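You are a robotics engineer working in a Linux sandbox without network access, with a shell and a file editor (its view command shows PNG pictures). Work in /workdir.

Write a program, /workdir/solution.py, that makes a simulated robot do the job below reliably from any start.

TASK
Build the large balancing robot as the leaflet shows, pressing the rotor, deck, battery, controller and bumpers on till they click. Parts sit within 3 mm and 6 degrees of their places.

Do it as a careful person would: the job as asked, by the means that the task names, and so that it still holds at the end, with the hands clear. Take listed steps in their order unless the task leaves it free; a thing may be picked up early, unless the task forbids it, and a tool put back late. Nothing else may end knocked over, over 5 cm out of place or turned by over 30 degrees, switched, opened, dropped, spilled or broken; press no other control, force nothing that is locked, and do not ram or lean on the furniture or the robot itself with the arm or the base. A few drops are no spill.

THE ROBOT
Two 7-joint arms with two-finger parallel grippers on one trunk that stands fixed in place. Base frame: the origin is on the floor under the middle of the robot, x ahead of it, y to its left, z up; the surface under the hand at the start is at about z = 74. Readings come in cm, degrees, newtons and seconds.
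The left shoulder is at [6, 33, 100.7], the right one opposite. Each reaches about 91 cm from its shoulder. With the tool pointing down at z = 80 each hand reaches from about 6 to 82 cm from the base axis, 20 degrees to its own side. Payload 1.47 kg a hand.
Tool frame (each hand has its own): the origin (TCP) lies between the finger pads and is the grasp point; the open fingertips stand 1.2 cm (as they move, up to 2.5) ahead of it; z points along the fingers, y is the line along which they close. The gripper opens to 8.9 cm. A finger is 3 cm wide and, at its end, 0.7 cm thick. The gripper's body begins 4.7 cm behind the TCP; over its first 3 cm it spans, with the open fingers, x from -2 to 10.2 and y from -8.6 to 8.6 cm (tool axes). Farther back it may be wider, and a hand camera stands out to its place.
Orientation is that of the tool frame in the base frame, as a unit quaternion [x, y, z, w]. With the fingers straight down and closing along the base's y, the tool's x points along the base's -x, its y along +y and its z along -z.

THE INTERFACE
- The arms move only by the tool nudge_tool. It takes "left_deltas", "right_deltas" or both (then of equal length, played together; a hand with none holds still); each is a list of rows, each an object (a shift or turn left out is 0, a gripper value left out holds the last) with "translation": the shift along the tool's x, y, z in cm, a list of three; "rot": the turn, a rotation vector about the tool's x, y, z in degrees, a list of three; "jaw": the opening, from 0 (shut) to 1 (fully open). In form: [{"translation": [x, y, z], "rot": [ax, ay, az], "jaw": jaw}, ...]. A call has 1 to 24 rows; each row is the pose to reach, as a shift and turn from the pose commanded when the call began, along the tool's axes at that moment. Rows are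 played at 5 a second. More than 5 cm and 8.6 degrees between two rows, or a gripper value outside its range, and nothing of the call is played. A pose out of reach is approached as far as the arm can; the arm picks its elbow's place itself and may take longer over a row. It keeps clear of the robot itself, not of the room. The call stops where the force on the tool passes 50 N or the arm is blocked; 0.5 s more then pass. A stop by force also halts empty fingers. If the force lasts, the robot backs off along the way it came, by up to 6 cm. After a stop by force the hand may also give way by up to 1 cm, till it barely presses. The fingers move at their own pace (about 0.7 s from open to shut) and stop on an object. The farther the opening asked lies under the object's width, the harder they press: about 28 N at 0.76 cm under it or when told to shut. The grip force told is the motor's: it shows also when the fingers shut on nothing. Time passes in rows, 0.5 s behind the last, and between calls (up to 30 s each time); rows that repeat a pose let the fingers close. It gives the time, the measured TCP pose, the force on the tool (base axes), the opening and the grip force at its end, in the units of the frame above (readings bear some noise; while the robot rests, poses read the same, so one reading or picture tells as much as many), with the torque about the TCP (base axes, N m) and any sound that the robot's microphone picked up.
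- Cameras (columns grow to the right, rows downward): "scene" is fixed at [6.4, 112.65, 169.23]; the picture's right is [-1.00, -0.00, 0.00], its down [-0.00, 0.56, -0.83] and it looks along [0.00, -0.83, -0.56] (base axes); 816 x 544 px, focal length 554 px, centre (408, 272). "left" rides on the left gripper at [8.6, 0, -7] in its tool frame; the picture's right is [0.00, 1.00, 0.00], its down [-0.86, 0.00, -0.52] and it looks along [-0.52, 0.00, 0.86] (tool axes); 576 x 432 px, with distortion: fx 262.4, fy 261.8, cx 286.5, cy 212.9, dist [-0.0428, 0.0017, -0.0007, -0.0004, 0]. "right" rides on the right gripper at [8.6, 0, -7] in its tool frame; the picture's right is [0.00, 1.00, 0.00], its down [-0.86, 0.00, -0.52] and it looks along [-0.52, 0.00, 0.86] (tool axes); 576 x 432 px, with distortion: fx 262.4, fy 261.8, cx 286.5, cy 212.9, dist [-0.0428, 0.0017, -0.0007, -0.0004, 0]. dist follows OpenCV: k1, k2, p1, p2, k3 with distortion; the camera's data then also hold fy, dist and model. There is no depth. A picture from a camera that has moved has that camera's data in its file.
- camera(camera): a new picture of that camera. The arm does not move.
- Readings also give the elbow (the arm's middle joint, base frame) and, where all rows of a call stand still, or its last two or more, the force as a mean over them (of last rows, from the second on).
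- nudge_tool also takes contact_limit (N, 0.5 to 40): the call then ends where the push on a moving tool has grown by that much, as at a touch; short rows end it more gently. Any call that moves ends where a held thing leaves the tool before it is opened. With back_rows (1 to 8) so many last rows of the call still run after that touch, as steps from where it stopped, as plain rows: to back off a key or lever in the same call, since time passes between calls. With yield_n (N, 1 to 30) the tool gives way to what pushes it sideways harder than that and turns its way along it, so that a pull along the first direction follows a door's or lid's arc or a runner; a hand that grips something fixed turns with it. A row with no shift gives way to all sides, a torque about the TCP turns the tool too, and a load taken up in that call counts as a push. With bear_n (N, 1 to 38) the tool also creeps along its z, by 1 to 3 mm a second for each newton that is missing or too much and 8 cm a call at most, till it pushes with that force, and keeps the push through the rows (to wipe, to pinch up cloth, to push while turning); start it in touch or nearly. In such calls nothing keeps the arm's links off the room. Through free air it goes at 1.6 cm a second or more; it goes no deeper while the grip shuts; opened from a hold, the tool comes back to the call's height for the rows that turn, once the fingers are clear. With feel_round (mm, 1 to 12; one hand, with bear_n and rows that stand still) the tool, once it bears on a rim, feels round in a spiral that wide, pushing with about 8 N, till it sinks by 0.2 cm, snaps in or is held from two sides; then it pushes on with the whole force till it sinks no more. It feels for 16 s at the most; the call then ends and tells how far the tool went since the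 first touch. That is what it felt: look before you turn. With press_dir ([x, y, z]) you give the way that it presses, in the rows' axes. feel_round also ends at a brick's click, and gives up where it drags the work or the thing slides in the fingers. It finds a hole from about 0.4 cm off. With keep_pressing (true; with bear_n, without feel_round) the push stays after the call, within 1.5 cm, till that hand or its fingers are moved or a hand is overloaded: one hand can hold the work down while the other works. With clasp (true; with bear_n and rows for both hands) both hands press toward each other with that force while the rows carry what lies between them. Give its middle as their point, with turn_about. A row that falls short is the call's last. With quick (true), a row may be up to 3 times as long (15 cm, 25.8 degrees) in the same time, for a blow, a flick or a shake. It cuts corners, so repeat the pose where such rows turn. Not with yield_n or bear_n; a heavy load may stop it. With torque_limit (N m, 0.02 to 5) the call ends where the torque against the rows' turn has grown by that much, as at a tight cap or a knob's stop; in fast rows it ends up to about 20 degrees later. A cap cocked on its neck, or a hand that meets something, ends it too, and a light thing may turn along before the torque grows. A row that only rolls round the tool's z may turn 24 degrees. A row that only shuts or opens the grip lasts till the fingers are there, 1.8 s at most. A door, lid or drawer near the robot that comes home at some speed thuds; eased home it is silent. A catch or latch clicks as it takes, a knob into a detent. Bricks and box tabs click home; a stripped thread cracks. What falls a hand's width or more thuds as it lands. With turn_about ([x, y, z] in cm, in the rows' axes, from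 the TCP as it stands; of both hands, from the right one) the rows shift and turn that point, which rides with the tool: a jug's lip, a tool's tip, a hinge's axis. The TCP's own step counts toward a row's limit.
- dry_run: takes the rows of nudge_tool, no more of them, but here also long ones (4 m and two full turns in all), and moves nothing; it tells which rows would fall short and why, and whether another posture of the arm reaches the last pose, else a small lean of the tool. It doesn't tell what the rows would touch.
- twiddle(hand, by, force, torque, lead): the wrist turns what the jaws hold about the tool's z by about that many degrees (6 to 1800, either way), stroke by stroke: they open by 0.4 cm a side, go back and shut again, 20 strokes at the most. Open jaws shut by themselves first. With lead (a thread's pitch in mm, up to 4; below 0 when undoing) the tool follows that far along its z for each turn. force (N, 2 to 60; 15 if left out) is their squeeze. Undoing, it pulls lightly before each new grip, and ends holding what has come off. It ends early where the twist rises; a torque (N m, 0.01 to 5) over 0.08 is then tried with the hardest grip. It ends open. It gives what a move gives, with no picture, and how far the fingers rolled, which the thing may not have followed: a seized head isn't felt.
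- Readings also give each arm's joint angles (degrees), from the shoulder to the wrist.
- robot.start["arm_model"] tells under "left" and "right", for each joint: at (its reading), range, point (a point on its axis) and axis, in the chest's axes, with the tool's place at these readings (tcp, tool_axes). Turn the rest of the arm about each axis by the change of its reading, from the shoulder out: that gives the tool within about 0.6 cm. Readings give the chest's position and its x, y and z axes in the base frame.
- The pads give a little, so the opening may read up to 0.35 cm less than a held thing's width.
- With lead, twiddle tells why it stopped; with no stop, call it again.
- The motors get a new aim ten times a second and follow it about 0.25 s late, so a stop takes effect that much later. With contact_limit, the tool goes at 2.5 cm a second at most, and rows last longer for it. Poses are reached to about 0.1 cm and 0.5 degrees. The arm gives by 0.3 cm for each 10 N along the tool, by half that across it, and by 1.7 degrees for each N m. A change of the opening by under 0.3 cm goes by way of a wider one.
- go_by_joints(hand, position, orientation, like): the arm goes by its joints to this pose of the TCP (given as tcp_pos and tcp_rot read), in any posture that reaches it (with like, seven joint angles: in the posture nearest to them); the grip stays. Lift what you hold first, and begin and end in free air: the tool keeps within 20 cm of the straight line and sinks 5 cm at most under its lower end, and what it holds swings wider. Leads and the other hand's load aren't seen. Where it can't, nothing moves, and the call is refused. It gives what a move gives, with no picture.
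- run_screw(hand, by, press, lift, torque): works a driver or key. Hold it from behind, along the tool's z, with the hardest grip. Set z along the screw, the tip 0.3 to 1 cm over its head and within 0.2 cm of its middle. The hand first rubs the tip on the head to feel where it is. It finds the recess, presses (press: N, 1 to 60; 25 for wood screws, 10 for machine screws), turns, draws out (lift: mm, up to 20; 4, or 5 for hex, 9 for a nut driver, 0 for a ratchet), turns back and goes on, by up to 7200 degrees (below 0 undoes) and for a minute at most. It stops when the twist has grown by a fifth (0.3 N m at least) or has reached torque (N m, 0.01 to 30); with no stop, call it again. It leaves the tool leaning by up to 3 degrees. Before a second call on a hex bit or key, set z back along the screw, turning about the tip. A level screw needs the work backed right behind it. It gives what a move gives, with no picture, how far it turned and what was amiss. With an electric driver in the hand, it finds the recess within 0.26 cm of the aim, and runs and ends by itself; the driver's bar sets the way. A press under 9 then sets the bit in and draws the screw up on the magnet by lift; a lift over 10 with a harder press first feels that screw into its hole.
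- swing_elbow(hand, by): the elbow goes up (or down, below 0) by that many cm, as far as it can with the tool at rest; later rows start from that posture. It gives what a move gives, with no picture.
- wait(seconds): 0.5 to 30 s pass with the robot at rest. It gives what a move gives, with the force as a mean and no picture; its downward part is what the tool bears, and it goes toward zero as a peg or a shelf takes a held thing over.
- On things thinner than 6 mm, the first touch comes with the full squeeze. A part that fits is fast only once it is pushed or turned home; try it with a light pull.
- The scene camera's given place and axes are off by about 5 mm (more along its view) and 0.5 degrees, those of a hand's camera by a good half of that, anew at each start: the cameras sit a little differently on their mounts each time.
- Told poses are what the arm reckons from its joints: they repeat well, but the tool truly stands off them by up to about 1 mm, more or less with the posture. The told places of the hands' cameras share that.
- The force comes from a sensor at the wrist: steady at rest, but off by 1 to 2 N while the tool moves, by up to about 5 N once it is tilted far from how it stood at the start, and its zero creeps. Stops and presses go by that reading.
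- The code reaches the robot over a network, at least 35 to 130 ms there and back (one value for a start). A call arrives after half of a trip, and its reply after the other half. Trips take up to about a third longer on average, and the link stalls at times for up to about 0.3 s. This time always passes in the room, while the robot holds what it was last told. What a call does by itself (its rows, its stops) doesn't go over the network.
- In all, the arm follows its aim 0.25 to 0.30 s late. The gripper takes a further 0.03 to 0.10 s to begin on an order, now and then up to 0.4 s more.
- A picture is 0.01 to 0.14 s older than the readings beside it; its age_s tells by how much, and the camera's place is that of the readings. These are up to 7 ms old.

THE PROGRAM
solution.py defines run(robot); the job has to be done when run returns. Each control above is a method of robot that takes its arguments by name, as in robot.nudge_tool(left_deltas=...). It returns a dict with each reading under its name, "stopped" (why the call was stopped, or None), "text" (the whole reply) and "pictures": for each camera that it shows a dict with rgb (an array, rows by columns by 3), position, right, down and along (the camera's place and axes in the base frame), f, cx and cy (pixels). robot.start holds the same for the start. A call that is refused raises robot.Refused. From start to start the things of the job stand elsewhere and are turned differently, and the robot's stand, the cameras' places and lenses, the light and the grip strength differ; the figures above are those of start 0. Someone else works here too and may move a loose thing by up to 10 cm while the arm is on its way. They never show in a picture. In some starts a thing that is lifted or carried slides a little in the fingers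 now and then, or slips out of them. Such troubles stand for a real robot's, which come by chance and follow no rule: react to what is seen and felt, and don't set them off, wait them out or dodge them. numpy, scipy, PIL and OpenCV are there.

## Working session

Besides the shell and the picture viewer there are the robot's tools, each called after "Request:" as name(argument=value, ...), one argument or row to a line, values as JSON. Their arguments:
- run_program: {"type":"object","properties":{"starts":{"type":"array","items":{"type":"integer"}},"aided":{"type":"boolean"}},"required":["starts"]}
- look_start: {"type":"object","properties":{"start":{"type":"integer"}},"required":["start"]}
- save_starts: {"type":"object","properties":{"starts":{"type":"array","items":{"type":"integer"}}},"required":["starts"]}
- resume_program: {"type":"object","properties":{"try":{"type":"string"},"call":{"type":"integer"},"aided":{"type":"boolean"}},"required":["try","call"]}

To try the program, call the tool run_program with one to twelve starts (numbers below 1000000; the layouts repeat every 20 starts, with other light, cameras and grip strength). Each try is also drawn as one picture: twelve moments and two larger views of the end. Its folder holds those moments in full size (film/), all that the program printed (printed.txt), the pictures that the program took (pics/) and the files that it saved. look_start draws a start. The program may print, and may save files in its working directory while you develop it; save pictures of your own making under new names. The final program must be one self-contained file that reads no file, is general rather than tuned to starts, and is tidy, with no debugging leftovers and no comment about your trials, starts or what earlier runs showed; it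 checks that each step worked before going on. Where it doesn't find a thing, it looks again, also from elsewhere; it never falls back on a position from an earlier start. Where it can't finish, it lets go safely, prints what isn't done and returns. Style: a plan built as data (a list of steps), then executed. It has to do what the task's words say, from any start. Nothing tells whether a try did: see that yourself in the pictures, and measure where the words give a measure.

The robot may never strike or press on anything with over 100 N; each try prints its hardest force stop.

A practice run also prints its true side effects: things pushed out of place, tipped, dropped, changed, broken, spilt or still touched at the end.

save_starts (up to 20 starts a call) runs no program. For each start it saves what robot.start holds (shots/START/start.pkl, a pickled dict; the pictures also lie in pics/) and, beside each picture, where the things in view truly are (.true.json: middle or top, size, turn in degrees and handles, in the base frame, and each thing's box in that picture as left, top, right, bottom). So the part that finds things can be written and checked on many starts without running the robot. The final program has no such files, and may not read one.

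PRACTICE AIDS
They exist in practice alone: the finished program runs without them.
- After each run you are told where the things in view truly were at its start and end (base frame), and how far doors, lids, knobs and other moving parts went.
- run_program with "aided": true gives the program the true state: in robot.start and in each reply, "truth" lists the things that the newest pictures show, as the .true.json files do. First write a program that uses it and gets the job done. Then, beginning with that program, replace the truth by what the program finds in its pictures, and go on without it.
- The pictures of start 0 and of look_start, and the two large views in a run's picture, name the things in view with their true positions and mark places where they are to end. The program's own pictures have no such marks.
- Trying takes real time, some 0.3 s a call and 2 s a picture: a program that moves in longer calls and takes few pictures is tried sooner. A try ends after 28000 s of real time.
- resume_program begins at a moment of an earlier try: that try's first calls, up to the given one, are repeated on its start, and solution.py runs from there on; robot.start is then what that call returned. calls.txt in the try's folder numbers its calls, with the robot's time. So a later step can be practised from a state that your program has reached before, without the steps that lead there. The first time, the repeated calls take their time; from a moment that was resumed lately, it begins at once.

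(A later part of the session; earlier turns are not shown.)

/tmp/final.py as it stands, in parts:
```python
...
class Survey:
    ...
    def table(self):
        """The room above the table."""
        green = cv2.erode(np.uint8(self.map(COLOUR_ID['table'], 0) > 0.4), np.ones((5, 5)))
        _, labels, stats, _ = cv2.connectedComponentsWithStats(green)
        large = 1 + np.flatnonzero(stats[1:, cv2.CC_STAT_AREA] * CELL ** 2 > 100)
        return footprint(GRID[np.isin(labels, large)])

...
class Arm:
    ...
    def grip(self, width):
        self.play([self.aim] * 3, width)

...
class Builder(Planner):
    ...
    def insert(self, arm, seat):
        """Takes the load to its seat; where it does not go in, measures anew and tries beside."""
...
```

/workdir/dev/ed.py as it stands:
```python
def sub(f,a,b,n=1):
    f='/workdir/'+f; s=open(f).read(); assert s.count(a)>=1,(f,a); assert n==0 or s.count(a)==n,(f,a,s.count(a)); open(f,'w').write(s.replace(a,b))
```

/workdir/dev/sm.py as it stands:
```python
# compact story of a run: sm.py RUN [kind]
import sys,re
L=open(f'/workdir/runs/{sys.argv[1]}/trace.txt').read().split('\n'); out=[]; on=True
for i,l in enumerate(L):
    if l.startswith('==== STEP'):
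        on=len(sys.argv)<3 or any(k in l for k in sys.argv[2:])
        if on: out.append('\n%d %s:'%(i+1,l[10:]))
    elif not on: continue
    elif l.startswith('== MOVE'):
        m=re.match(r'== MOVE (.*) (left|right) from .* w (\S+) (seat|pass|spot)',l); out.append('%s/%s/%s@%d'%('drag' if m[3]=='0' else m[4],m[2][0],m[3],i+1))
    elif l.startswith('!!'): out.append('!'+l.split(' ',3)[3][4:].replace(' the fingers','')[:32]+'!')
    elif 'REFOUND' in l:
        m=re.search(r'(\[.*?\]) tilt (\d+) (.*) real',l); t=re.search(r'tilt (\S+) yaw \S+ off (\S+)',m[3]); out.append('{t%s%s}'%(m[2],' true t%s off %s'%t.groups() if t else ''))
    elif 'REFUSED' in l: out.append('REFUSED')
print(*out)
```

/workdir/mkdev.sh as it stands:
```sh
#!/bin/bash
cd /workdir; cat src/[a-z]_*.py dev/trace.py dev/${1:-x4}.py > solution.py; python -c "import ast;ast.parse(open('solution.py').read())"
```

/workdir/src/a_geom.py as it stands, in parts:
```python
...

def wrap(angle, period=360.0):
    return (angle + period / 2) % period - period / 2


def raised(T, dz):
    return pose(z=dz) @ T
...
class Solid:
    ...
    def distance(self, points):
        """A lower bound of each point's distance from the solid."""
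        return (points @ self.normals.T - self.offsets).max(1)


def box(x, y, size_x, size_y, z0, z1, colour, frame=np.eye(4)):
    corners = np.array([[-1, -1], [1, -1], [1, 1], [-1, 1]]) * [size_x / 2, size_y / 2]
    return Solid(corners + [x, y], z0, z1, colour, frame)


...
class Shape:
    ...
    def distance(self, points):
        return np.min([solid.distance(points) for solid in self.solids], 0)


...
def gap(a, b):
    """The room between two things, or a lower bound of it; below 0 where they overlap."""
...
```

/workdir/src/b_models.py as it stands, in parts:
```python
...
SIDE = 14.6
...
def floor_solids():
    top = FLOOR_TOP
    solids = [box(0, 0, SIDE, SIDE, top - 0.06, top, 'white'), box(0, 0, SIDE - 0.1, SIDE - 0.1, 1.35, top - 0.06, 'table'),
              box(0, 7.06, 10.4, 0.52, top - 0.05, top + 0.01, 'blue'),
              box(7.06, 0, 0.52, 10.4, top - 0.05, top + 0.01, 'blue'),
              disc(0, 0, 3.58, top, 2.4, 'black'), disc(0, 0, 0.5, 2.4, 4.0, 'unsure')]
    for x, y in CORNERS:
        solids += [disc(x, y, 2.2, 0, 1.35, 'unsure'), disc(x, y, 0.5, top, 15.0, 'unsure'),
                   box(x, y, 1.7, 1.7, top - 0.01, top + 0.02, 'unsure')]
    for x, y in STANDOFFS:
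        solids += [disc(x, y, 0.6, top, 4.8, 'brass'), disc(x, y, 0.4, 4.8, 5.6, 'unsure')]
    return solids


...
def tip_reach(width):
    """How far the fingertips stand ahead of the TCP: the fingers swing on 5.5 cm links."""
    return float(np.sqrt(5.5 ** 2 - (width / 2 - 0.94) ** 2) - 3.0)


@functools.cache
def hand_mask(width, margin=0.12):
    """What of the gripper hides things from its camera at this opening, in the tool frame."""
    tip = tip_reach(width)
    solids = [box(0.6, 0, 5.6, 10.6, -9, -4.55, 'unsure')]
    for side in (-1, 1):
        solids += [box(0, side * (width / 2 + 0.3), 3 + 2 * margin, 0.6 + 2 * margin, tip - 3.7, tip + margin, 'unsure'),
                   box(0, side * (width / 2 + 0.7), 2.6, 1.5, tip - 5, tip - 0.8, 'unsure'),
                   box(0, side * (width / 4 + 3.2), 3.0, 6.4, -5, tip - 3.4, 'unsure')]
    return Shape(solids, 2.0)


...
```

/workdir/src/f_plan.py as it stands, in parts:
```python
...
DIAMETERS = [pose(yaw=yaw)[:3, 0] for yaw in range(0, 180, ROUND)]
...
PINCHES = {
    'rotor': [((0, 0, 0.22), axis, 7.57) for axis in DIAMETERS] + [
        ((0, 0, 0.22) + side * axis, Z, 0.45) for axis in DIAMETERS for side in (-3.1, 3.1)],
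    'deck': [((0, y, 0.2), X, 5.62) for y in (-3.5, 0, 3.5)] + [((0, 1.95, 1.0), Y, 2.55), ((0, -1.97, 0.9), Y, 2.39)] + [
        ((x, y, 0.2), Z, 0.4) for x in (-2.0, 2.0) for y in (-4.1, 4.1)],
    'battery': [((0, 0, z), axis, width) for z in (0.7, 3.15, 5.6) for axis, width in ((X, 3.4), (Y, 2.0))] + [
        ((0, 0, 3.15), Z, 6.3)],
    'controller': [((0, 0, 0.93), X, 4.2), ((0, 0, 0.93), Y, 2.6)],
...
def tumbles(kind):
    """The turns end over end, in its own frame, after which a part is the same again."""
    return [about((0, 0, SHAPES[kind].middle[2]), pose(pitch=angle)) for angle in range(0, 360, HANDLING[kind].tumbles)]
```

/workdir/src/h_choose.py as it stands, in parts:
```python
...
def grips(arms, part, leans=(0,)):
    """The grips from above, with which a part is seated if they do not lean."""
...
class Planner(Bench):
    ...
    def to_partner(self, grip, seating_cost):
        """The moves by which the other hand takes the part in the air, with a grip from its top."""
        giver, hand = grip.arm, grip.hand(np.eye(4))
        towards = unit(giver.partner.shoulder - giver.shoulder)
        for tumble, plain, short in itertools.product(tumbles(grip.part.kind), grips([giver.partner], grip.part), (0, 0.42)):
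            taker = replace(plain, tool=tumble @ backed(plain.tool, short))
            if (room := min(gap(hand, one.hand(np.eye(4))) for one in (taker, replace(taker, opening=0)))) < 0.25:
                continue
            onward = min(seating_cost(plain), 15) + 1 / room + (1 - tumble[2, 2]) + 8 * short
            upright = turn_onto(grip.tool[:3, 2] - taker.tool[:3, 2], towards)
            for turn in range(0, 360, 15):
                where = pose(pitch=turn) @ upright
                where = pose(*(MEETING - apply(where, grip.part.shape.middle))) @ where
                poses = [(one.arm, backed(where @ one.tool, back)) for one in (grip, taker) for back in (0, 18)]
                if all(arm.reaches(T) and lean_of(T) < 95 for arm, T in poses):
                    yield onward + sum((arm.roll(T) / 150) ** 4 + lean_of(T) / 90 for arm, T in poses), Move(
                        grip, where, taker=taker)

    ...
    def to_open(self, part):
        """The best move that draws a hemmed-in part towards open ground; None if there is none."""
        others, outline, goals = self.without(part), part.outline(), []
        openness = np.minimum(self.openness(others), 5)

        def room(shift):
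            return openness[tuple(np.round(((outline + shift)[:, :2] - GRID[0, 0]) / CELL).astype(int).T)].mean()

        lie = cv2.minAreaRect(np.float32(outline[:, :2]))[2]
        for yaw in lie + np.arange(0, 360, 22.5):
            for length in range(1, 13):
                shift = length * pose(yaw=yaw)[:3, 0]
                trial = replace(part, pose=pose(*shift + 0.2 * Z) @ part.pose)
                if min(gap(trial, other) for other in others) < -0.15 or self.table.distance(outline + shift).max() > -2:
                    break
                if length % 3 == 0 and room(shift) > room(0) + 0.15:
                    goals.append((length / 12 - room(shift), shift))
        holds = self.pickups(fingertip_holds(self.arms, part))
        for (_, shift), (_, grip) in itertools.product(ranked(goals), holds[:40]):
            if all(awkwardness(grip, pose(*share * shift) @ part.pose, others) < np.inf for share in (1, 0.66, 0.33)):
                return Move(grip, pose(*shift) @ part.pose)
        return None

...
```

```bash
cd /workdir; grep -n "wrap" dev/*.py | cut -c1-90 | head; head -30 dev/t7.py; python - <<'EOF'
import sys; sys.path.insert(0,'dev')
from ed import sub
sub('src/b_models.py',"""    solids = [box(0, 0, SIDE, SIDE, top - 0.06, top, 'white'), box(0, 0, SIDE - 0.1, SIDE - 0.1, 1.35, top - 0.06, 'table'),
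""","""    solids = [box(0, 0, SIDE, SIDE, top - 0.06, top, 'white'),
              box(0, 0, SIDE - 0.1, SIDE - 0.1, 1.35, top - 0.06, 'table'),
""")
sub('src/b_models.py',"""def hand_mask(width, margin=0.12):
    \"\"\"What of the gripper hides things from its camera at this opening, in the tool frame.\"\"\"
    tip = tip_reach(width)""","""def hand_mask(width):
    \"\"\"What of the gripper hides things from its camera at this opening, with a margin, in the tool frame.\"\"\"
    tip = tip_reach(width)""")
sub('src/b_models.py',"3 + 2 * margin, 0.6 + 2 * margin, tip - 3.7, tip + margin,","3.24, 0.84, tip - 3.7, tip + 0.12,")
sub('src/f_plan.py',"""    'deck': [((0, y, 0.2), X, 5.62) for y in (-3.5, 0, 3.5)] + [((0, 1.95, 1.0), Y, 2.55), ((0, -1.97, 0.9), Y, 2.39)] + [
        ((x, y, 0.2), Z, 0.4) for x in (-2.0, 2.0) for y in (-4.1, 4.1)],""","""    'deck': [*(((0, y, 0.2), X, 5.62) for y in (-3.5, 0, 3.5)), ((0, 1.95, 1.0), Y, 2.55), ((0, -1.97, 0.9), Y, 2.39),
             *(((x, y, 0.2), Z, 0.4) for x in (-2.0, 2.0) for y in (-4.1, 4.1))],""")
sub('src/f_plan.py',"""    'rotor': [((0, 0, 0.22), axis, 7.57) for axis in DIAMETERS] + [
        ((0, 0, 0.22) + side * axis, Z, 0.45) for axis in DIAMETERS for side in (-3.1, 3.1)],""","""    'rotor': [*(((0, 0, 0.22), axis, 7.57) for axis in DIAMETERS),
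              *(((0, 0, 0.22) + side * axis, Z, 0.45) for axis in DIAMETERS for side in (-3.1, 3.1))],""")
sub('src/f_plan.py',"""    'battery': [((0, 0, z), axis, width) for z in (0.7, 3.15, 5.6) for axis, width in ((X, 3.4), (Y, 2.0))] + [
        ((0, 0, 3.15), Z, 6.3)],""","""    'battery': [*(((0, 0, z), axis, width) for z in (0.7, 3.15, 5.6) for axis, width in ((X, 3.4), (Y, 2.0))),
                ((0, 0, 3.15), Z, 6.3)],""")
sub('src/h_choose.py',"""        for tumble, plain, short in itertools.product(tumbles(grip.part.kind), grips([giver.partner], grip.part), (0, 0.42)):
""","""        takers = grips([giver.partner], grip.part)
        for tumble, plain, short in itertools.product(tumbles(grip.part.kind), takers, (0, 0.42)):
""")
sub('src/h_choose.py',"""                if min(gap(trial, other) for other in others) < -0.15 or self.table.distance(outline + shift).max() > -2:
""","""                blocked = min(gap(trial, other) for other in others) < -0.15
                if blocked or self.table.distance(outline + shift).max() > -2:
""")
sub('src/a_geom.py',"""def wrap(angle, period=360.0):
    return (angle + period / 2) % period - period / 2


""","")
EOF
awk 'length>120{print FILENAME": "FNR": "length}' src/*.py
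```

```text
dev/e1.py:33:        yaw=min([fl['yaw']+90*k for k in range(4)],key=lambda w:abs(wrap(w-b-
dev/t15.py:12:            ty=wrap(L[0]['yaw']-yaw_of(fl.pose),90) if L else np.nan
dev/t15.py:13:            row.append('%5.1f/%5.1f (%.2f %3d)'%(wrap(yaw_of(tr.pose)-yaw_of
dev/t4.py:19:                t=min(T,key=lambda t:np.linalg.norm(t.pose[:2,3]-P[:2,3])); d
dev/x1.py:43:                        if key not in memo: memo[key]=awkwardness(g,goal,RELE
# offline planner test on the layouts
from data import *
class R: pass
def bench(s):
    r=R(); r.start=pickle.load(open(f'/workdir/shots/{s}/start.pkl','rb')); b=Builder(r)
    f=sorted(glob.glob(f'/workdir/runs/*_start{s}/scene.pkl'))
    if f:
        d=pickle.load(open(f[-1],'rb')); b.scene=[Thing(k,SHAPES[k],T) for k,T,_ in d['scene']]; b.table=footprint(GRID[d['table']] if d['table'].dtype==bool else d['table'])
        for t,(_,_,i) in zip(b.scene,d['scene']): t.base=None if i is None else b.scene[i]
    else:
        b.scene=truth_things(s); x0=min(t.pose[0,3] for t in b.scene)-4
        b.table=footprint(GRID[(GRID[...,0]>x0)&(np.abs(GRID[...,1]-5)<58)])
        for t in b.scene:
            if t.kind=='post': t.base=[q for q in b.scene if q.kind=='post rack'][0]
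            if t.kind.endswith('face'): t.base=[q for q in b.scene if q.kind=='face rack'][0]
    b.floor=[t for t in b.scene if t.kind=='floor'][0]
    return b
def simulate(b,steps,parts,out):
    for k in range(7):
        m=b.choose(steps,parts); g=m.grip; t=g.part; t.origin=t.pose; held=b.holder()
        pl='' if held else '%.0f'%lean_of(t.pose@g.tool)
        if m.taker:
            out.append('PASS[%s %s lean%s w%.1f meet %.0f/%.0f room %.2f]'%(t.kind[:3],g.arm.name[0],pl,g.width,lean_of(m.goal@g.tool),lean_of(m.goal@m.taker.tool),gap(g.hand(m.goal),m.taker.hand(m.goal))))
            g.arm.load=None; a=m.taker.arm; a.pose=m.goal@m.taker.tool; a.width=m.taker.width
            a.take(t,max((inv(m.taker.tool)@u for u in tumbles(t.kind)),key=lambda T:-T[2,2])); t.pose=a.pose@a.hold; continue
        g.arm.load=None
        if not m.step:
            if not g.width: out.append('DRAG[%s %.0f]'%(pl,np.linalg.norm((m.goal-t.pose)[:3,3]))); t.pose=m.goal; t.pose=resting(t.shape,t.pose) if min(gap(replace(t,pose=resting(t.shape,t.pose)),o) for o in b.without(t))>0 else t.pose; continue
            if m.goal[2,2]<0.99: out.append('LAY[%s %.0f]'%(pl,replace(t,pose=m.goal).tilt())); t.pose=resting(t.shape,m.goal); t.base=None; straighten(t); continue
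            out.append('RELAY[%s %s lean%s/%.0f %s->%s]'%(t.kind[:3],g.arm.name[0],pl,lean_of(m.goal@g.tool),t.pose[:2,3].round(),(m.goal[:3,3]-[0,0,74]).round(1))); t.pose=m.goal; t.base=None; level([t]); continue
```

```bash
cd /workdir/dev; tail -18 t7.py | cut -c1-220; (timeout 560 python t7.py 0 1 2 3 4 5 6 7 8 9 > /tmp/a.txt 2>&1 & timeout 560 python t7.py 10 11 12 13 14 15 16 17 18 19 > /tmp/b.txt 2>&1; wait); cat /tmp/a.txt /tmp/b.txt | cut -c1-330
```

```text
        txt='%s:%s%.0f'%(t.kind[:2],g.arm.name[0],c)+(' lean'+pl if pl not in('','0') else '')
        if HANDLING[t.kind].edge_on:
            tg=raised(b.floor.pose@m.goal,12.6); g.arm.hold=inv(g.tool); txt+="w%d"%len(b.watching_poses(g.arm,tg@g.tool))
        out.append(txt); t.pose=b.floor.pose@m.goal; t.base=b.floor; return m.step
    raise Unfinished('loop')
if __name__=='__main__':
  for s in map(int,sys.argv[1:]):
    b=bench(s); out=[]; t0=time.time()
    try:
        while m:=b.make_room():
            t=m.grip.part; out.append('SHIFT[%s %s %s->%s]'%(t.kind,m.grip.arm.name[0],t.pose[:2,3].round(),m.goal[:2,3].round())); t.pose=m.goal
        steps=list(PLAN)
        while steps:
            parts=[t for t in b.scene if t.kind==steps[0].kind and t.base is not b.floor]
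            if not parts: steps.pop(0); continue
            steps.remove(simulate(b,[q for q in steps if q.kind==steps[0].kind],parts,out))
    except Unfinished as e: out.append('FAIL '+str(e))
    print(s,'%.0fs'%(time.time()-t0),' '.join(out),flush=True)
0 10s ro:r2 de:r2 ba:r2 co:r4 po:l2 po:l2 po:l3 po:l3 dr:l1w10 dr:l2w7 pl:l2w10 pl:l2w8 to:r1 bu:r6 bu:r6 bu:r6 RELAY[bum r lean0/0 [ 68. -30.]->[50.  -9.7  0. ]] bu:l6
1 13s SHIFT[floor l [61. 20.]->[52. 18.]] ro:l2 de:r3 ba:l1 co:r5 po:l2 po:l1 po:l1 po:l2 dr:l1w7 dr:l2w6 pl:l2w11 pl:l2w11 to:l1 RELAY[bum r lean12/12 [ 74. -10.]->[56.7  2.2  0. ]] bu:l6 RELAY[bum r lean12/12 [72. -3.]->[56.7  2.2  0. ]] bu:l6
2 7s ro:r2 de:l2 ba:r2 RELAY[con r lean0/0 [ 37. -31.]->[53.9  2.6  0. ]] co:l3 po:l2 po:l2 po:l3 po:l2 dr:l1w16 dr:l2w15 pl:l2w11 pl:l2w17 to:r1 bu:r6 bu:r6 bu:r8 bu:r9
3 8s SHIFT[rotor r [45.  5.]->[ 45. -13.]] SHIFT[bumper l [42. -3.]->[43. 20.]] SHIFT[floor l [63.  1.]->[51.  4.]] ro:r1 de:r2 ba:r1 co:r4 po:l3 po:l2 po:l3 po:l3 dr:l1w12 dr:l2w7 pl:l2w13 pl:l2w8 to:r1 bu:r6 bu:r6 bu:r6 bu:l6
4 5s ro:r2 de:l2 ba:r2 co:r5 po:l2 po:l1 po:l2 po:l2 dr:l1w7 dr:l2w7 pl:l2w11 pl:l2w10 to:r1 bu:r7 RELAY[bum r lean12/12 [ 78. -19.]->[50.4 -4.4  0. ]] bu:l6
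5 4s ro:r1 de:r2 ba:l1 co:r4 po:l2 po:l2 po:l1 po:l1 dr:l1w14 dr:l1w11 pl:l2w13 pl:l2w10 to:r1 bu:r6 bu:r6 bu:r7 bu:r7
6 4s ro:r2 de:r2 ba:l1 co:r6 po:l2 po:l2 po:l2 po:l1 dr:l1w7 dr:l1w10 pl:l2w7 pl:l2w10 to:r1 bu:r6 bu:r6 bu:l6 bu:l7
7 2s ro:r2 de:l2 ba:r2 co:r4 po:l2 po:l2 po:l2 po:l1 dr:l1w11 dr:l1w9 pl:l2w9 pl:l2w11 to:r1 bu:r6 bu:r7
8 5s SHIFT[bumper l [46.  6.]->[40.  4.]] SHIFT[floor l [59.  7.]->[55. 10.]] ro:l2 de:l5 ba:r2 co:l4 po:l2 po:l3 po:l2 po:l3 dr:l1w6 dr:l2w7 pl:l2w8 pl:l2w10 to:r2 bu:r6 bu:r7 bu:r7 bu:l7
9 2s ro:r1 de:r2 ba:r1 co:r3 po:l2 po:l2 po:l3 po:l1 dr:l1w14 dr:l1w12 pl:l2w10 pl:l2w17 to:r1 bu:r6 bu:r6
10 2s ro:l3 de:r3 ba:r2 co:l11 po:l2 po:l2 po:l2 po:l1 dr:l1w11 dr:l1w7 pl:l2w9 pl:l2w7 to:l1 bu:r6 bu:r7
11 4s SHIFT[bumper r [35. -2.]->[ 52. -14.]] ro:l3 de:r2 ba:r1 co:r3 po:l3 po:l3 po:l2 po:l2 dr:l1w12 dr:l2w16 pl:l2w14 pl:l2w10 to:r1 bu:r6 bu:r6
12 9s SHIFT[floor l [63.  5.]->[54.  8.]] ro:r2 de:r3 ba:l1 co:r5 po:l2 po:l2 po:l3 po:l3 dr:l1w10 dr:l3w11 pl:l2w11 pl:l2w11 to:r2 bu:r6 bu:r6 RELAY[bum r lean0/0 [ 64. -42.]->[43.7 -3.4  0. ]] bu:l6 RELAY[bum r lean0/0 [ 60. -46.]->[43.7 -3.4  0. ]] bu:l7
13 4s SHIFT[bumper r [ 40. -11.]->[ 53. -14.]] ro:r1 de:r2 ba:r1 co:r4 po:l2 po:l3 po:l2 po:l2 dr:l1w14 dr:l1w15 pl:l2w10 pl:l2w10 to:r1 bu:r6 bu:r6 bu:r7 bu:l15
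14 2s ro:l2 de:r3 ba:r2 co:r5 po:l2 po:l3 po:l3 po:l2 dr:l1w9 dr:l1w7 pl:l2w10 pl:l2w9 to:l1 bu:r6 bu:r7
15 3s ro:l2 de:r3 ba:r2 co:r5 po:l2 po:l2 po:l2 po:l1 dr:l2w9 dr:l3w8 pl:l2w9 pl:l2w10 to:r1 bu:r6 bu:l6
16 2s ro:l1 de:r3 ba:r2 co:r5 po:l1 po:l1 po:l2 po:l2 dr:l1w11 dr:l1w11 pl:l2w14 pl:l2w15 to:r1 bu:r6 bu:r7
17 3s ro:r2 de:r2 ba:r1 co:r5 po:l2 po:l2 po:l2 po:l2 dr:l1w14 dr:l1w10 pl:l2w13 pl:l2w14 to:r1 bu:r6 bu:r6
18 2s ro:l2 de:r3 ba:r2 co:r5 po:l2 po:l2 po:l2 po:l2 dr:l1w9 dr:l1w10 pl:l2w11 pl:l2w7 to:r2 bu:r7 bu:l7
19 9s ro:l2 RELAY[dec r lean0/0 [ 46. -30.]->[47.2 -5.5  0. ]] de:l2 ba:l1 RELAY[con r lean0/0 [ 57. -16.]->[42.7 16.9  0. ]] co:l3 po:l2 po:l2 po:l2 po:l3 dr:l2w4 dr:l2w4 pl:l2w5 pl:l2w5 to:l2 bu:l7 RELAY[bum r lean0/0 [ 67. -21.]->[44.1 15.9  0. ]] bu:l6
```

```bash
cd /workdir; ./mkdev.sh x4; cat dev/x4.py | head -50
```

```text
_co=Builder.carry_out
def carry_out(self,m):
    g=m.grip
    log('== MOVE',g.part.kind,g.arm.name,'from',pp(g.part.pose),'grip',pp(g.tool),'w',g.width,'seat' if m.step else 'pass' if m.taker else 'spot',pp(m.goal),'real %.0f'%(time.time()-T0))
    try: _co(self,m)
    except Exception as e:
        log('!! ',type(e).__name__,e); raise
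    finally:
        dump(self); snapshot(self,'scene_%04d.pkl'%NCALL[0])
Builder.carry_out=carry_out
_mh=Builder.measure_hold
def measure_hold(self,arm,views):
    QUIET[0]=True; g0=arm.gripped; t0=time.time(); n0=len(FITS)
    HOLDS.append(dict(views=[(v.n,v.pose.copy()) for v in views],kind=arm.load.kind,gripped=g0,hold=arm.hold,width=arm.held_width,scene=[(t.kind,t.pose.copy()) for t in self.without(arm.load)],partner=(arm.partner.pose.copy(),arm.partner.width),own=(arm.pose.copy(),arm.width)))
    r=_mh(self,arm,views); QUIET[0]=False
    sh=[f[3] for f in FITS[n0:]]; del FITS[n0+1:]
    FITS[n0]=(FITS[n0][0],[(arm.load.kind,views[0].tool@arm.hold)],FITS[n0][2],sh[0])
    log('     hold',r,'%.1fs'%(time.time()-t0),'shares',np.array([sh[0],max(sh)]),'SLID' if arm.gripped is not g0 else '','vs gripped',untwist(arm.hold@inv(g0)),'foot',arm.hold[:3,3]-g0[:3,3])
    return r
Builder.measure_hold=measure_hold
_loc=locate
def locate(thing,guesses,views,others):
    QUIET[0]=True; n0=len(FITS); T,s=_loc(thing,guesses,views,others); QUIET[0]=False; del FITS[n0:]
    FITS.append(([v.n for v in views],[(thing.kind,T)],[(t.kind,t.pose.copy()) for t in others],s))
    log('  LOCATE',thing.kind,'share %.2f'%s,pp(T),'middle',apply(T,thing.shape.middle),'views',[v.n for v in views]); return T,s
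_run=run
_init=Builder.__init__
B=[None]
def init(self,robot): _init(self,robot); B[0]=self
Builder.__init__=init
_sv=Builder.survey
def survey(self):
    _sv(self)
    for a in self.arms: log('mount',a.name,untwist(a.mount))
    snapshot(self,'scene.pkl'); log('real %.0f'%(time.time()-T0))
Builder.survey=survey
def run(robot):
    try: _run(Spy(robot))
    finally:
        dump(B[0]); log('END real %.0f'%(time.time()-T0), 'floor',pp(B[0].floor.pose) if B[0].floor else None)
```

Request:
run_program(
  starts=[28,30,31,32,34,37],
  aided=true,
)

```text
start 28: the program ran to its end; ended at 992 s after 455 calls; force stops 0; side effects: none; picture: runs/027_start28/film.png
truly, at the start (base frame, cm): cube floor plate middle [58.5, 7.2, 81.5], turned 4.0 degrees; slotted post middle [50.4, 21.1, 81.4], turned -78.0 degrees; slotted post middle [54.9, 22.0, 81.4], turned -78.0 degrees; slotted post middle [59.4, 23.0, 81.4], turned -78.0 degrees; slotted post middle [63.9, 24.0, 81.4], turned -78.0 degrees; plain face middle [38.3, 38.7, 81.2], turned -90.0 degrees; plain face middle [43.9, 38.6, 81.2], turned -90.0 degrees; blue drive face middle [48.7, 38.6, 81.2], turned -90.0 degrees; blue drive face middle [54.3, 38.6, 81.2], turned -90.0 degrees; cube top plate middle [54.0, -17.1, 74.9], turned -93.0 degrees; brass rotor middle [36.6, -9.8, 74.7], turned -95.0 degrees; orange deck middle [36.4, -21.6, 74.8], turned -83.0 degrees; black battery middle [35.1, -31.4, 77.2], turned 44.0 degrees; green controller middle [35.5, 10.9, 75.0], turned -96.0 degrees; round bumper middle [45.9, 6.2, 74.7], turned 43.0 degrees; round bumper middle [58.8, -44.6, 74.7], turned 3.0 degrees
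truly, at the end (base frame, cm): cube floor plate middle [54.4, 10.2, 81.5], turned 4.0 degrees; slotted post middle [60.4, 17.2, 81.6], turned -86.0 degrees; slotted post middle [47.4, 16.2, 81.6], turned -85.0 degrees; slotted post middle [61.4, 4.1, 81.6], turned -176.0 degrees; slotted post middle [48.4, 3.2, 81.6], turned -88.0 degrees; plain face middle [47.9, 9.6, 81.6], turned 94.0 degrees; plain face middle [54.9, 3.6, 81.6], turned -176.0 degrees; blue drive face middle [60.2, 10.6, 81.6], turned -86.0 degrees; blue drive face middle [53.9, 16.0, 81.6], turned 4.0 degrees; cube top plate middle [54.4, 10.2, 88.6], turned -86.0 degrees; brass rotor middle [54.4, 10.1, 77.4], turned -17.0 degrees; orange deck middle [54.3, 10.2, 79.6], turned 4.0 degrees; black battery middle [54.2, 12.2, 82.6], turned 4.0 degrees; green controller middle [54.5, 8.3, 80.4], turned 4.0 degrees; round bumper middle [61.3, 4.2, 88.9], turned 46.0 degrees; round bumper middle [48.3, 3.2, 88.9], turned 177.0 degrees
The balancing robot is built.

start 30: the program ran to its end; ended at 866 s after 423 calls; force stops 0; side effects: none; picture: runs/027_start30/film.png
truly, at the start (base frame, cm): cube floor plate middle [44.3, 16.8, 81.5], turned -81.0 degrees; slotted post middle [31.2, 35.8, 81.4], turned -90.0 degrees; slotted post middle [35.8, 35.8, 81.4], turned -90.0 degrees; slotted post middle [40.4, 35.7, 81.4], turned -90.0 degrees; slotted post middle [44.9, 35.7, 81.4], turned -90.0 degrees; plain face middle [34.7, 51.2, 81.2], turned -100.0 degrees; plain face middle [40.2, 50.2, 81.2], turned -100.0 degrees; blue drive face middle [44.9, 49.3, 81.2], turned -100.0 degrees; blue drive face middle [50.5, 48.3, 81.2], turned -100.0 degrees; cube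 top plate middle [47.1, -4.9, 74.9], turned 57.0 degrees; brass rotor middle [26.5, 1.8, 74.7], turned 15.0 degrees; orange deck middle [27.7, -14.7, 74.8], turned -81.0 degrees; black battery middle [49.6, -19.4, 77.2], turned 122.0 degrees; round bumper middle [44.0, -25.9, 74.7], turned 153.0 degrees; round bumper middle [50.8, -34.4, 74.7], turned 176.0 degrees; round bumper middle [57.8, -30.5, 74.7], turned -66.0 degrees
truly, at the end (base frame, cm): cube floor plate middle [44.2, 16.9, 81.5], turned -81.0 degrees; slotted post middle [49.6, 24.3, 81.6], turned -172.0 degrees; slotted post middle [36.8, 22.3, 81.6], turned -172.0 degrees; slotted post middle [51.6, 11.5, 81.6], turned -172.0 degrees; slotted post middle [38.7, 9.5, 81.6], turned -175.0 degrees; plain face middle [37.8, 15.9, 81.6], turned 99.0 degrees; plain face middle [43.2, 23.3, 81.6], turned -171.0 degrees; blue drive face middle [49.9, 17.8, 81.6], turned -81.0 degrees; blue drive face middle [45.1, 11.1, 81.6], turned -171.0 degrees; cube top plate middle [44.2, 16.9, 88.6], turned 99.0 degrees; brass rotor middle [44.2, 17.0, 77.4], turned 77.0 degrees; orange deck middle [44.2, 16.9, 79.6], turned -81.0 degrees; black battery middle [46.1, 17.2, 82.5], turned -81.0 degrees; green controller middle [42.3, 16.7, 80.4], turned -81.0 degrees; round bumper middle [49.6, 24.3, 88.9], turned 99.0 degrees; round bumper middle [36.8, 22.4, 88.9], turned -96.0 degrees
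The balancing robot is built.

start 31: the program ran to its end; ended at 1175 s after 560 calls; force stops 0; side effects: none; picture: runs/027_start31/film.png
truly, at the start (base frame, cm): cube floor plate middle [47.5, 0.8, 81.5], turned -162.0 degrees; slotted post middle [39.4, 15.9, 81.4], turned -93.0 degrees; slotted post middle [44.0, 15.7, 81.4], turned -93.0 degrees; slotted post middle [48.6, 15.4, 81.4], turned -93.0 degrees; slotted post middle [53.1, 15.2, 81.4], turned -93.0 degrees; plain face middle [35.0, 35.8, 81.2], turned -120.0 degrees; plain face middle [39.8, 33.0, 81.2], turned -120.0 degrees; blue drive face middle [44.0, 30.6, 81.2], turned -120.0 degrees; blue drive face middle [48.8, 27.8, 81.2], turned -120.0 degrees; cube top plate middle [59.7, -41.7, 74.9], turned -69.0 degrees; brass rotor middle [27.7, 0.6, 74.7], turned -2.0 degrees; orange deck middle [25.2, -15.5, 74.8], turned 115.0 degrees; black battery middle [43.0, -21.0, 77.2], turned 171.0 degrees; green controller middle [29.1, -39.4, 75.0], turned 134.0 degrees; round bumper middle [34.7, -2.1, 74.7], turned 82.0 degrees; round bumper middle [30.8, -33.9, 74.7], turned 80.0 degrees
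truly, at the end (base frame, cm): cube floor plate middle [44.7, -3.4, 81.5], turned -161.0 degrees; slotted post middle [53.0, -7.5, 81.6], turned 18.0 degrees; slotted post middle [40.7, -11.7, 81.6], turned -71.0 degrees; slotted post middle [36.5, 0.6, 81.6], turned -71.0 degrees; slotted post middle [48.8, 4.8, 81.6], turned -69.0 degrees; plain face middle [42.6, 2.7, 81.6], turned -161.0 degrees; plain face middle [50.9, -1.3, 81.6], turned 109.0 degrees; blue drive face middle [46.7, -8.9, 81.6], turned -161.0 degrees; blue drive face middle [39.2, -5.4, 81.6], turned 109.0 degrees; cube top plate middle [44.7, -3.4, 88.6], turned 19.0 degrees; brass rotor middle [44.7, -3.4, 77.4], turned -33.0 degrees; orange deck middle [44.7, -3.5, 79.6], turned -161.0 degrees; black battery middle [45.3, -5.3, 82.5], turned -161.0 degrees; green controller middle [44.1, -1.6, 80.4], turned -161.0 degrees; round bumper middle [36.4, 0.6, 88.9], turned -168.0 degrees; round bumper middle [40.6, -11.7, 88.9], turned 123.0 degrees
Setback: the bumper may not stand upright.
Setback: the drive face left the fingers.
Setback: the plain face left the fingers.
The balancing robot is built.

start 32: the program ran to its end; ended at 1011 s after 486 calls; force stops 0; side effects: none; picture: runs/027_start32/film.png
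truly, at the start (base frame, cm): cube floor plate middle [63.3, 5.6, 81.5], turned -43.0 degrees; slotted post middle [51.6, 24.6, 81.4], turned -102.0 degrees; slotted post middle [56.1, 23.6, 81.4], turned -102.0 degrees; slotted post middle [60.6, 22.7, 81.4], turned -102.0 degrees; slotted post middle [65.1, 21.8, 81.4], turned -102.0 degrees; plain face middle [50.2, 37.2, 81.2], turned -82.0 degrees; plain face middle [55.7, 38.1, 81.2], turned -82.0 degrees; blue drive face middle [60.5, 38.8, 81.2], turned -82.0 degrees; blue drive face middle [66.0, 39.6, 81.2], turned -82.0 degrees; cube top plate middle [67.4, -15.2, 74.9], turned -98.0 degrees; brass rotor middle [52.2, -13.0, 74.7], turned 45.0 degrees; orange deck middle [53.3, -28.7, 74.8], turned -6.0 degrees; black battery middle [43.0, -5.4, 77.2], turned -58.0 degrees; green controller middle [65.0, -35.2, 75.0], turned 134.0 degrees; round bumper middle [45.2, -44.6, 74.7], turned -64.0 degrees; round bumper middle [46.3, -32.9, 74.7], turned 3.0 degrees
truly, at the end (base frame, cm): cube floor plate middle [54.3, 8.5, 81.5], turned -42.0 degrees; slotted post middle [54.7, -0.6, 81.6], turned -136.0 degrees; slotted post middle [63.5, 9.0, 81.6], turned 136.0 degrees; slotted post middle [53.9, 17.7, 81.6], turned -42.0 degrees; slotted post middle [45.2, 8.1, 81.6], turned -134.0 degrees; plain face middle [50.0, 3.7, 81.6], turned -42.0 degrees; plain face middle [49.6, 12.9, 81.6], turned 48.0 degrees; blue drive face middle [58.3, 12.8, 81.6], turned -42.0 degrees; blue drive face middle [58.6, 4.6, 81.6], turned -132.0 degrees; cube top plate middle [54.3, 8.5, 88.6], turned -43.0 degrees; brass rotor middle [54.3, 8.6, 77.4], turned 115.0 degrees; orange deck middle [54.3, 8.6, 79.6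], turned -42.0 degrees; black battery middle [55.6, 10.0, 82.5], turned -42.0 degrees; green controller middle [53.0, 7.1, 80.4], turned -42.0 degrees; round bumper middle [54.7, -0.7, 88.9], turned -3.0 degrees; round bumper middle [45.1, 8.1, 88.9], turned 13.0 degrees
The balancing robot is built.

start 34: the program ran to its end; ended at 889 s after 444 calls; force stops 0; side effects: none; picture: runs/027_start34/film.png
truly, at the start (base frame, cm): cube floor plate middle [43.1, 16.7, 81.5], turned -94.0 degrees; slotted post middle [42.1, 29.1, 81.4], turned -84.0 degrees; slotted post middle [46.7, 29.6, 81.4], turned -84.0 degrees; slotted post middle [51.3, 30.1, 81.4], turned -84.0 degrees; slotted post middle [55.8, 30.6, 81.4], turned -84.0 degrees; plain face middle [34.0, 45.8, 81.2], turned -95.0 degrees; blue drive face middle [38.8, 45.4, 81.2], turned -95.0 degrees; blue drive face middle [44.4, 44.9, 81.2], turned -95.0 degrees; cube top plate middle [48.6, -2.6, 74.9], turned -69.0 degrees; brass rotor middle [31.7, -1.1, 74.7], turned -13.0 degrees; orange deck middle [30.6, -13.5, 74.8], turned -38.0 degrees; black battery middle [30.5, -25.5, 77.2], turned -34.0 degrees; green controller middle [42.3, -26.1, 75.0], turned 96.0 degrees; round bumper middle [62.9, -21.0, 74.7], turned -178.0 degrees; round bumper middle [53.1, -22.1, 74.7], turned -5.0 degrees; round bumper middle [51.8, -32.6, 74.7], turned 155.0 degrees
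truly, at the end (base frame, cm): cube floor plate middle [43.1, 16.7, 81.5], turned -94.0 degrees; slotted post middle [49.2, 9.8, 81.6], turned 176.0 degrees; slotted post middle [50.1, 22.8, 81.6], turned -94.0 degrees; slotted post middle [37.1, 23.7, 81.6], turned -3.0 degrees; slotted post middle [36.2, 10.7, 81.6], turned 176.0 degrees; plain face middle [36.7, 17.2, 81.6], turned 86.0 degrees; plain face middle [43.5, 23.2, 81.6], turned 176.0 degrees; blue drive face middle [48.9, 16.4, 81.6], turned -94.0 degrees; blue drive face middle [42.8, 11.0, 81.6], turned 176.0 degrees; cube top plate middle [43.1, 16.8, 88.6], turned -4.0 degrees; brass rotor middle [43.1, 16.8, 77.4], turned 64.0 degrees; orange deck middle [43.2, 16.7, 79.6], turned -94.0 degrees; black battery middle [45.1, 16.6, 82.5], turned 86.0 degrees; green controller middle [41.2, 16.9, 80.4], turned -94.0 degrees; round bumper middle [50.0, 22.8, 88.9], turned 136.0 degrees; round bumper middle [37.1, 23.7, 88.9], turned 50.0 degrees
The balancing robot is built.

start 37: the program ran to its end; ended at 828 s after 411 calls; force stops 0; side effects: none; picture: runs/027_start37/film.png
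truly, at the start (base frame, cm): cube floor plate middle [43.4, 4.4, 81.5], turned -27.0 degrees; slotted post middle [34.5, 27.1, 81.4], turned -104.0 degrees; slotted post middle [38.9, 26.0, 81.4], turned -104.0 degrees; slotted post middle [43.4, 24.9, 81.4], turned -104.0 degrees; slotted post middle [47.9, 23.8, 81.4], turned -104.0 degrees; plain face middle [29.3, 38.9, 81.2], turned -92.0 degrees; plain face middle [34.9, 38.7, 81.2], turned -92.0 degrees; blue drive face middle [39.7, 38.5, 81.2], turned -92.0 degrees; blue drive face middle [45.3, 38.3, 81.2], turned -92.0 degrees; cube top plate middle [52.5, -17.2, 74.9], turned -95.0 degrees; brass rotor middle [35.2, -14.3, 74.7], turned 109.0 degrees; orange deck middle [42.3, -41.3, 74.8], turned 15.0 degrees; black battery middle [37.2, -23.4, 77.2], turned -69.0 degrees; green controller middle [39.3, -32.0, 75.0], turned 132.0 degrees; round bumper middle [26.8, -8.9, 74.7], turned -68.0 degrees; round bumper middle [55.3, -33.3, 74.7], turned -87.0 degrees
truly, at the end (base frame, cm): cube floor plate middle [43.4, 4.4, 81.5], turned -27.0 degrees; slotted post middle [34.7, 1.5, 81.6], turned 153.0 degrees; slotted post middle [46.3, -4.3, 81.6], turned -116.0 degrees; slotted post middle [40.6, 13.1, 81.6], turned -115.0 degrees; slotted post middle [52.2, 7.3, 81.6], turned -117.0 degrees; plain face middle [40.5, -1.4, 81.6], turned 153.0 degrees; plain face middle [37.7, 7.3, 81.6], turned 63.0 degrees; blue drive face middle [46.1, 9.6, 81.6], turned -27.0 degrees; blue drive face middle [48.6, 1.8, 81.6], turned -117.0 degrees; cube top plate middle [43.4, 4.4, 88.6], turned -117.0 degrees; brass rotor middle [43.4, 4.5, 77.4], turned 85.0 degrees; orange deck middle [43.5, 4.5, 79.6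], turned -27.0 degrees; black battery middle [44.3, 6.2, 82.5], turned -27.0 degrees; green controller middle [42.6, 2.7, 80.4], turned -27.0 degrees; round bumper middle [40.6, 13.2, 88.9], turned 2.0 degrees; round bumper middle [52.2, 7.3, 88.9], turned -61.0 degrees
The balancing robot is built.
```

```bash
cd /workdir; python dev/sm.py 027_start31; for s in 30 32; do python dev/tr.py 027_start$s; done; cat dev/tr.py
```

```text
spot/r/2.19@70 !bumper may not stand upright! spot/l/3.58@123 spot/r/2.19@145 seat/l/2.0@165 seat/r/3.95@195 seat/r/2.0@224 seat/r/4.2@254 seat/l/1.6@281 seat/l/1.6@315 seat/l/1.6@345 seat/l/1.6@375 seat/l/0.3@406 seat/l/0.3@443 !drive face left! seat/l/0.3@482 seat/l/0.3@518 seat/l/0.3@556 !plain face left! seat/l/0.3@596 seat/r/2.5@635 seat/r/2.19@665 seat/r/2.19@689 seat/r/2.19@714 seat/r/2.19@742
134 +1-1:-1 | 155 +1-1:-1 +1+1:0 | 176 -1-1:-1 +1-1:-1 +1+1:0 | 197 -1-1:-1 -1+1:-1 +1-1:-1 +1+1:0 | 222 -1-1:-1 -1+1:-1 +1-1:-3 +1+1:-1 | 276 -1-1:0 -1+1:-1 +1-1:-5 +1+1:-1 | END {(1, -1): -4, (1, 1): -1, (-1, -1): -1, (-1, 1): -1}
178 -1-1:-1 | 200 -1-1:-1 -1+1:0 | 221 -1-1:-1 -1+1:0 +1-1:0 | 242 -1-1:-1 -1+1:0 +1-1:0 +1+1:-1 | 318 -1-1:-1 -1+1:0 +1-1:-4 +1+1:-2 | END {(-1, -1): -2, (-1, 1): 0, (1, -1): -4, (1, 1): -2}
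"""tr.py RUN [n0 n1]: changes of the posts' yaw relative to the floor plate (truth)"""
import pickle,sys,numpy as np
T=pickle.load(open('/workdir/runs/%s/truth.pkl'%sys.argv[1],'rb'))
last=None; fl=None
for n,L in T:
    fl=next((x for x in L if 'floor' in x['name']),fl)
    if not fl: continue
    a=np.radians(fl['yaw']); R=np.array([[np.cos(a),np.sin(a)],[-np.sin(a),np.cos(a)]])
    s={}
    for x in L:
        p=R@(np.array(x['centre'][:2])-fl['centre'][:2])
        if x['name']=='slotted post' and np.abs(np.abs(p)-6.5).max()<0.6 and x['centre'][2]<82: s[tuple(np.sign(p).astype(int).tolist())]=int((x['yaw']-fl['yaw']+45)%90-45)
    cur=dict(last or {}); cur.update(s)
    if last is None or set(cur)!=set(last) or max([abs(cur[k]-last[k]) for k in cur]+[0])>1:
        if cur: print(n,' '.join('%+d%+d:%d'%(*k,v) for k,v in sorted(cur.items())),end=' | ')
        last=cur
print('END',cur)
```

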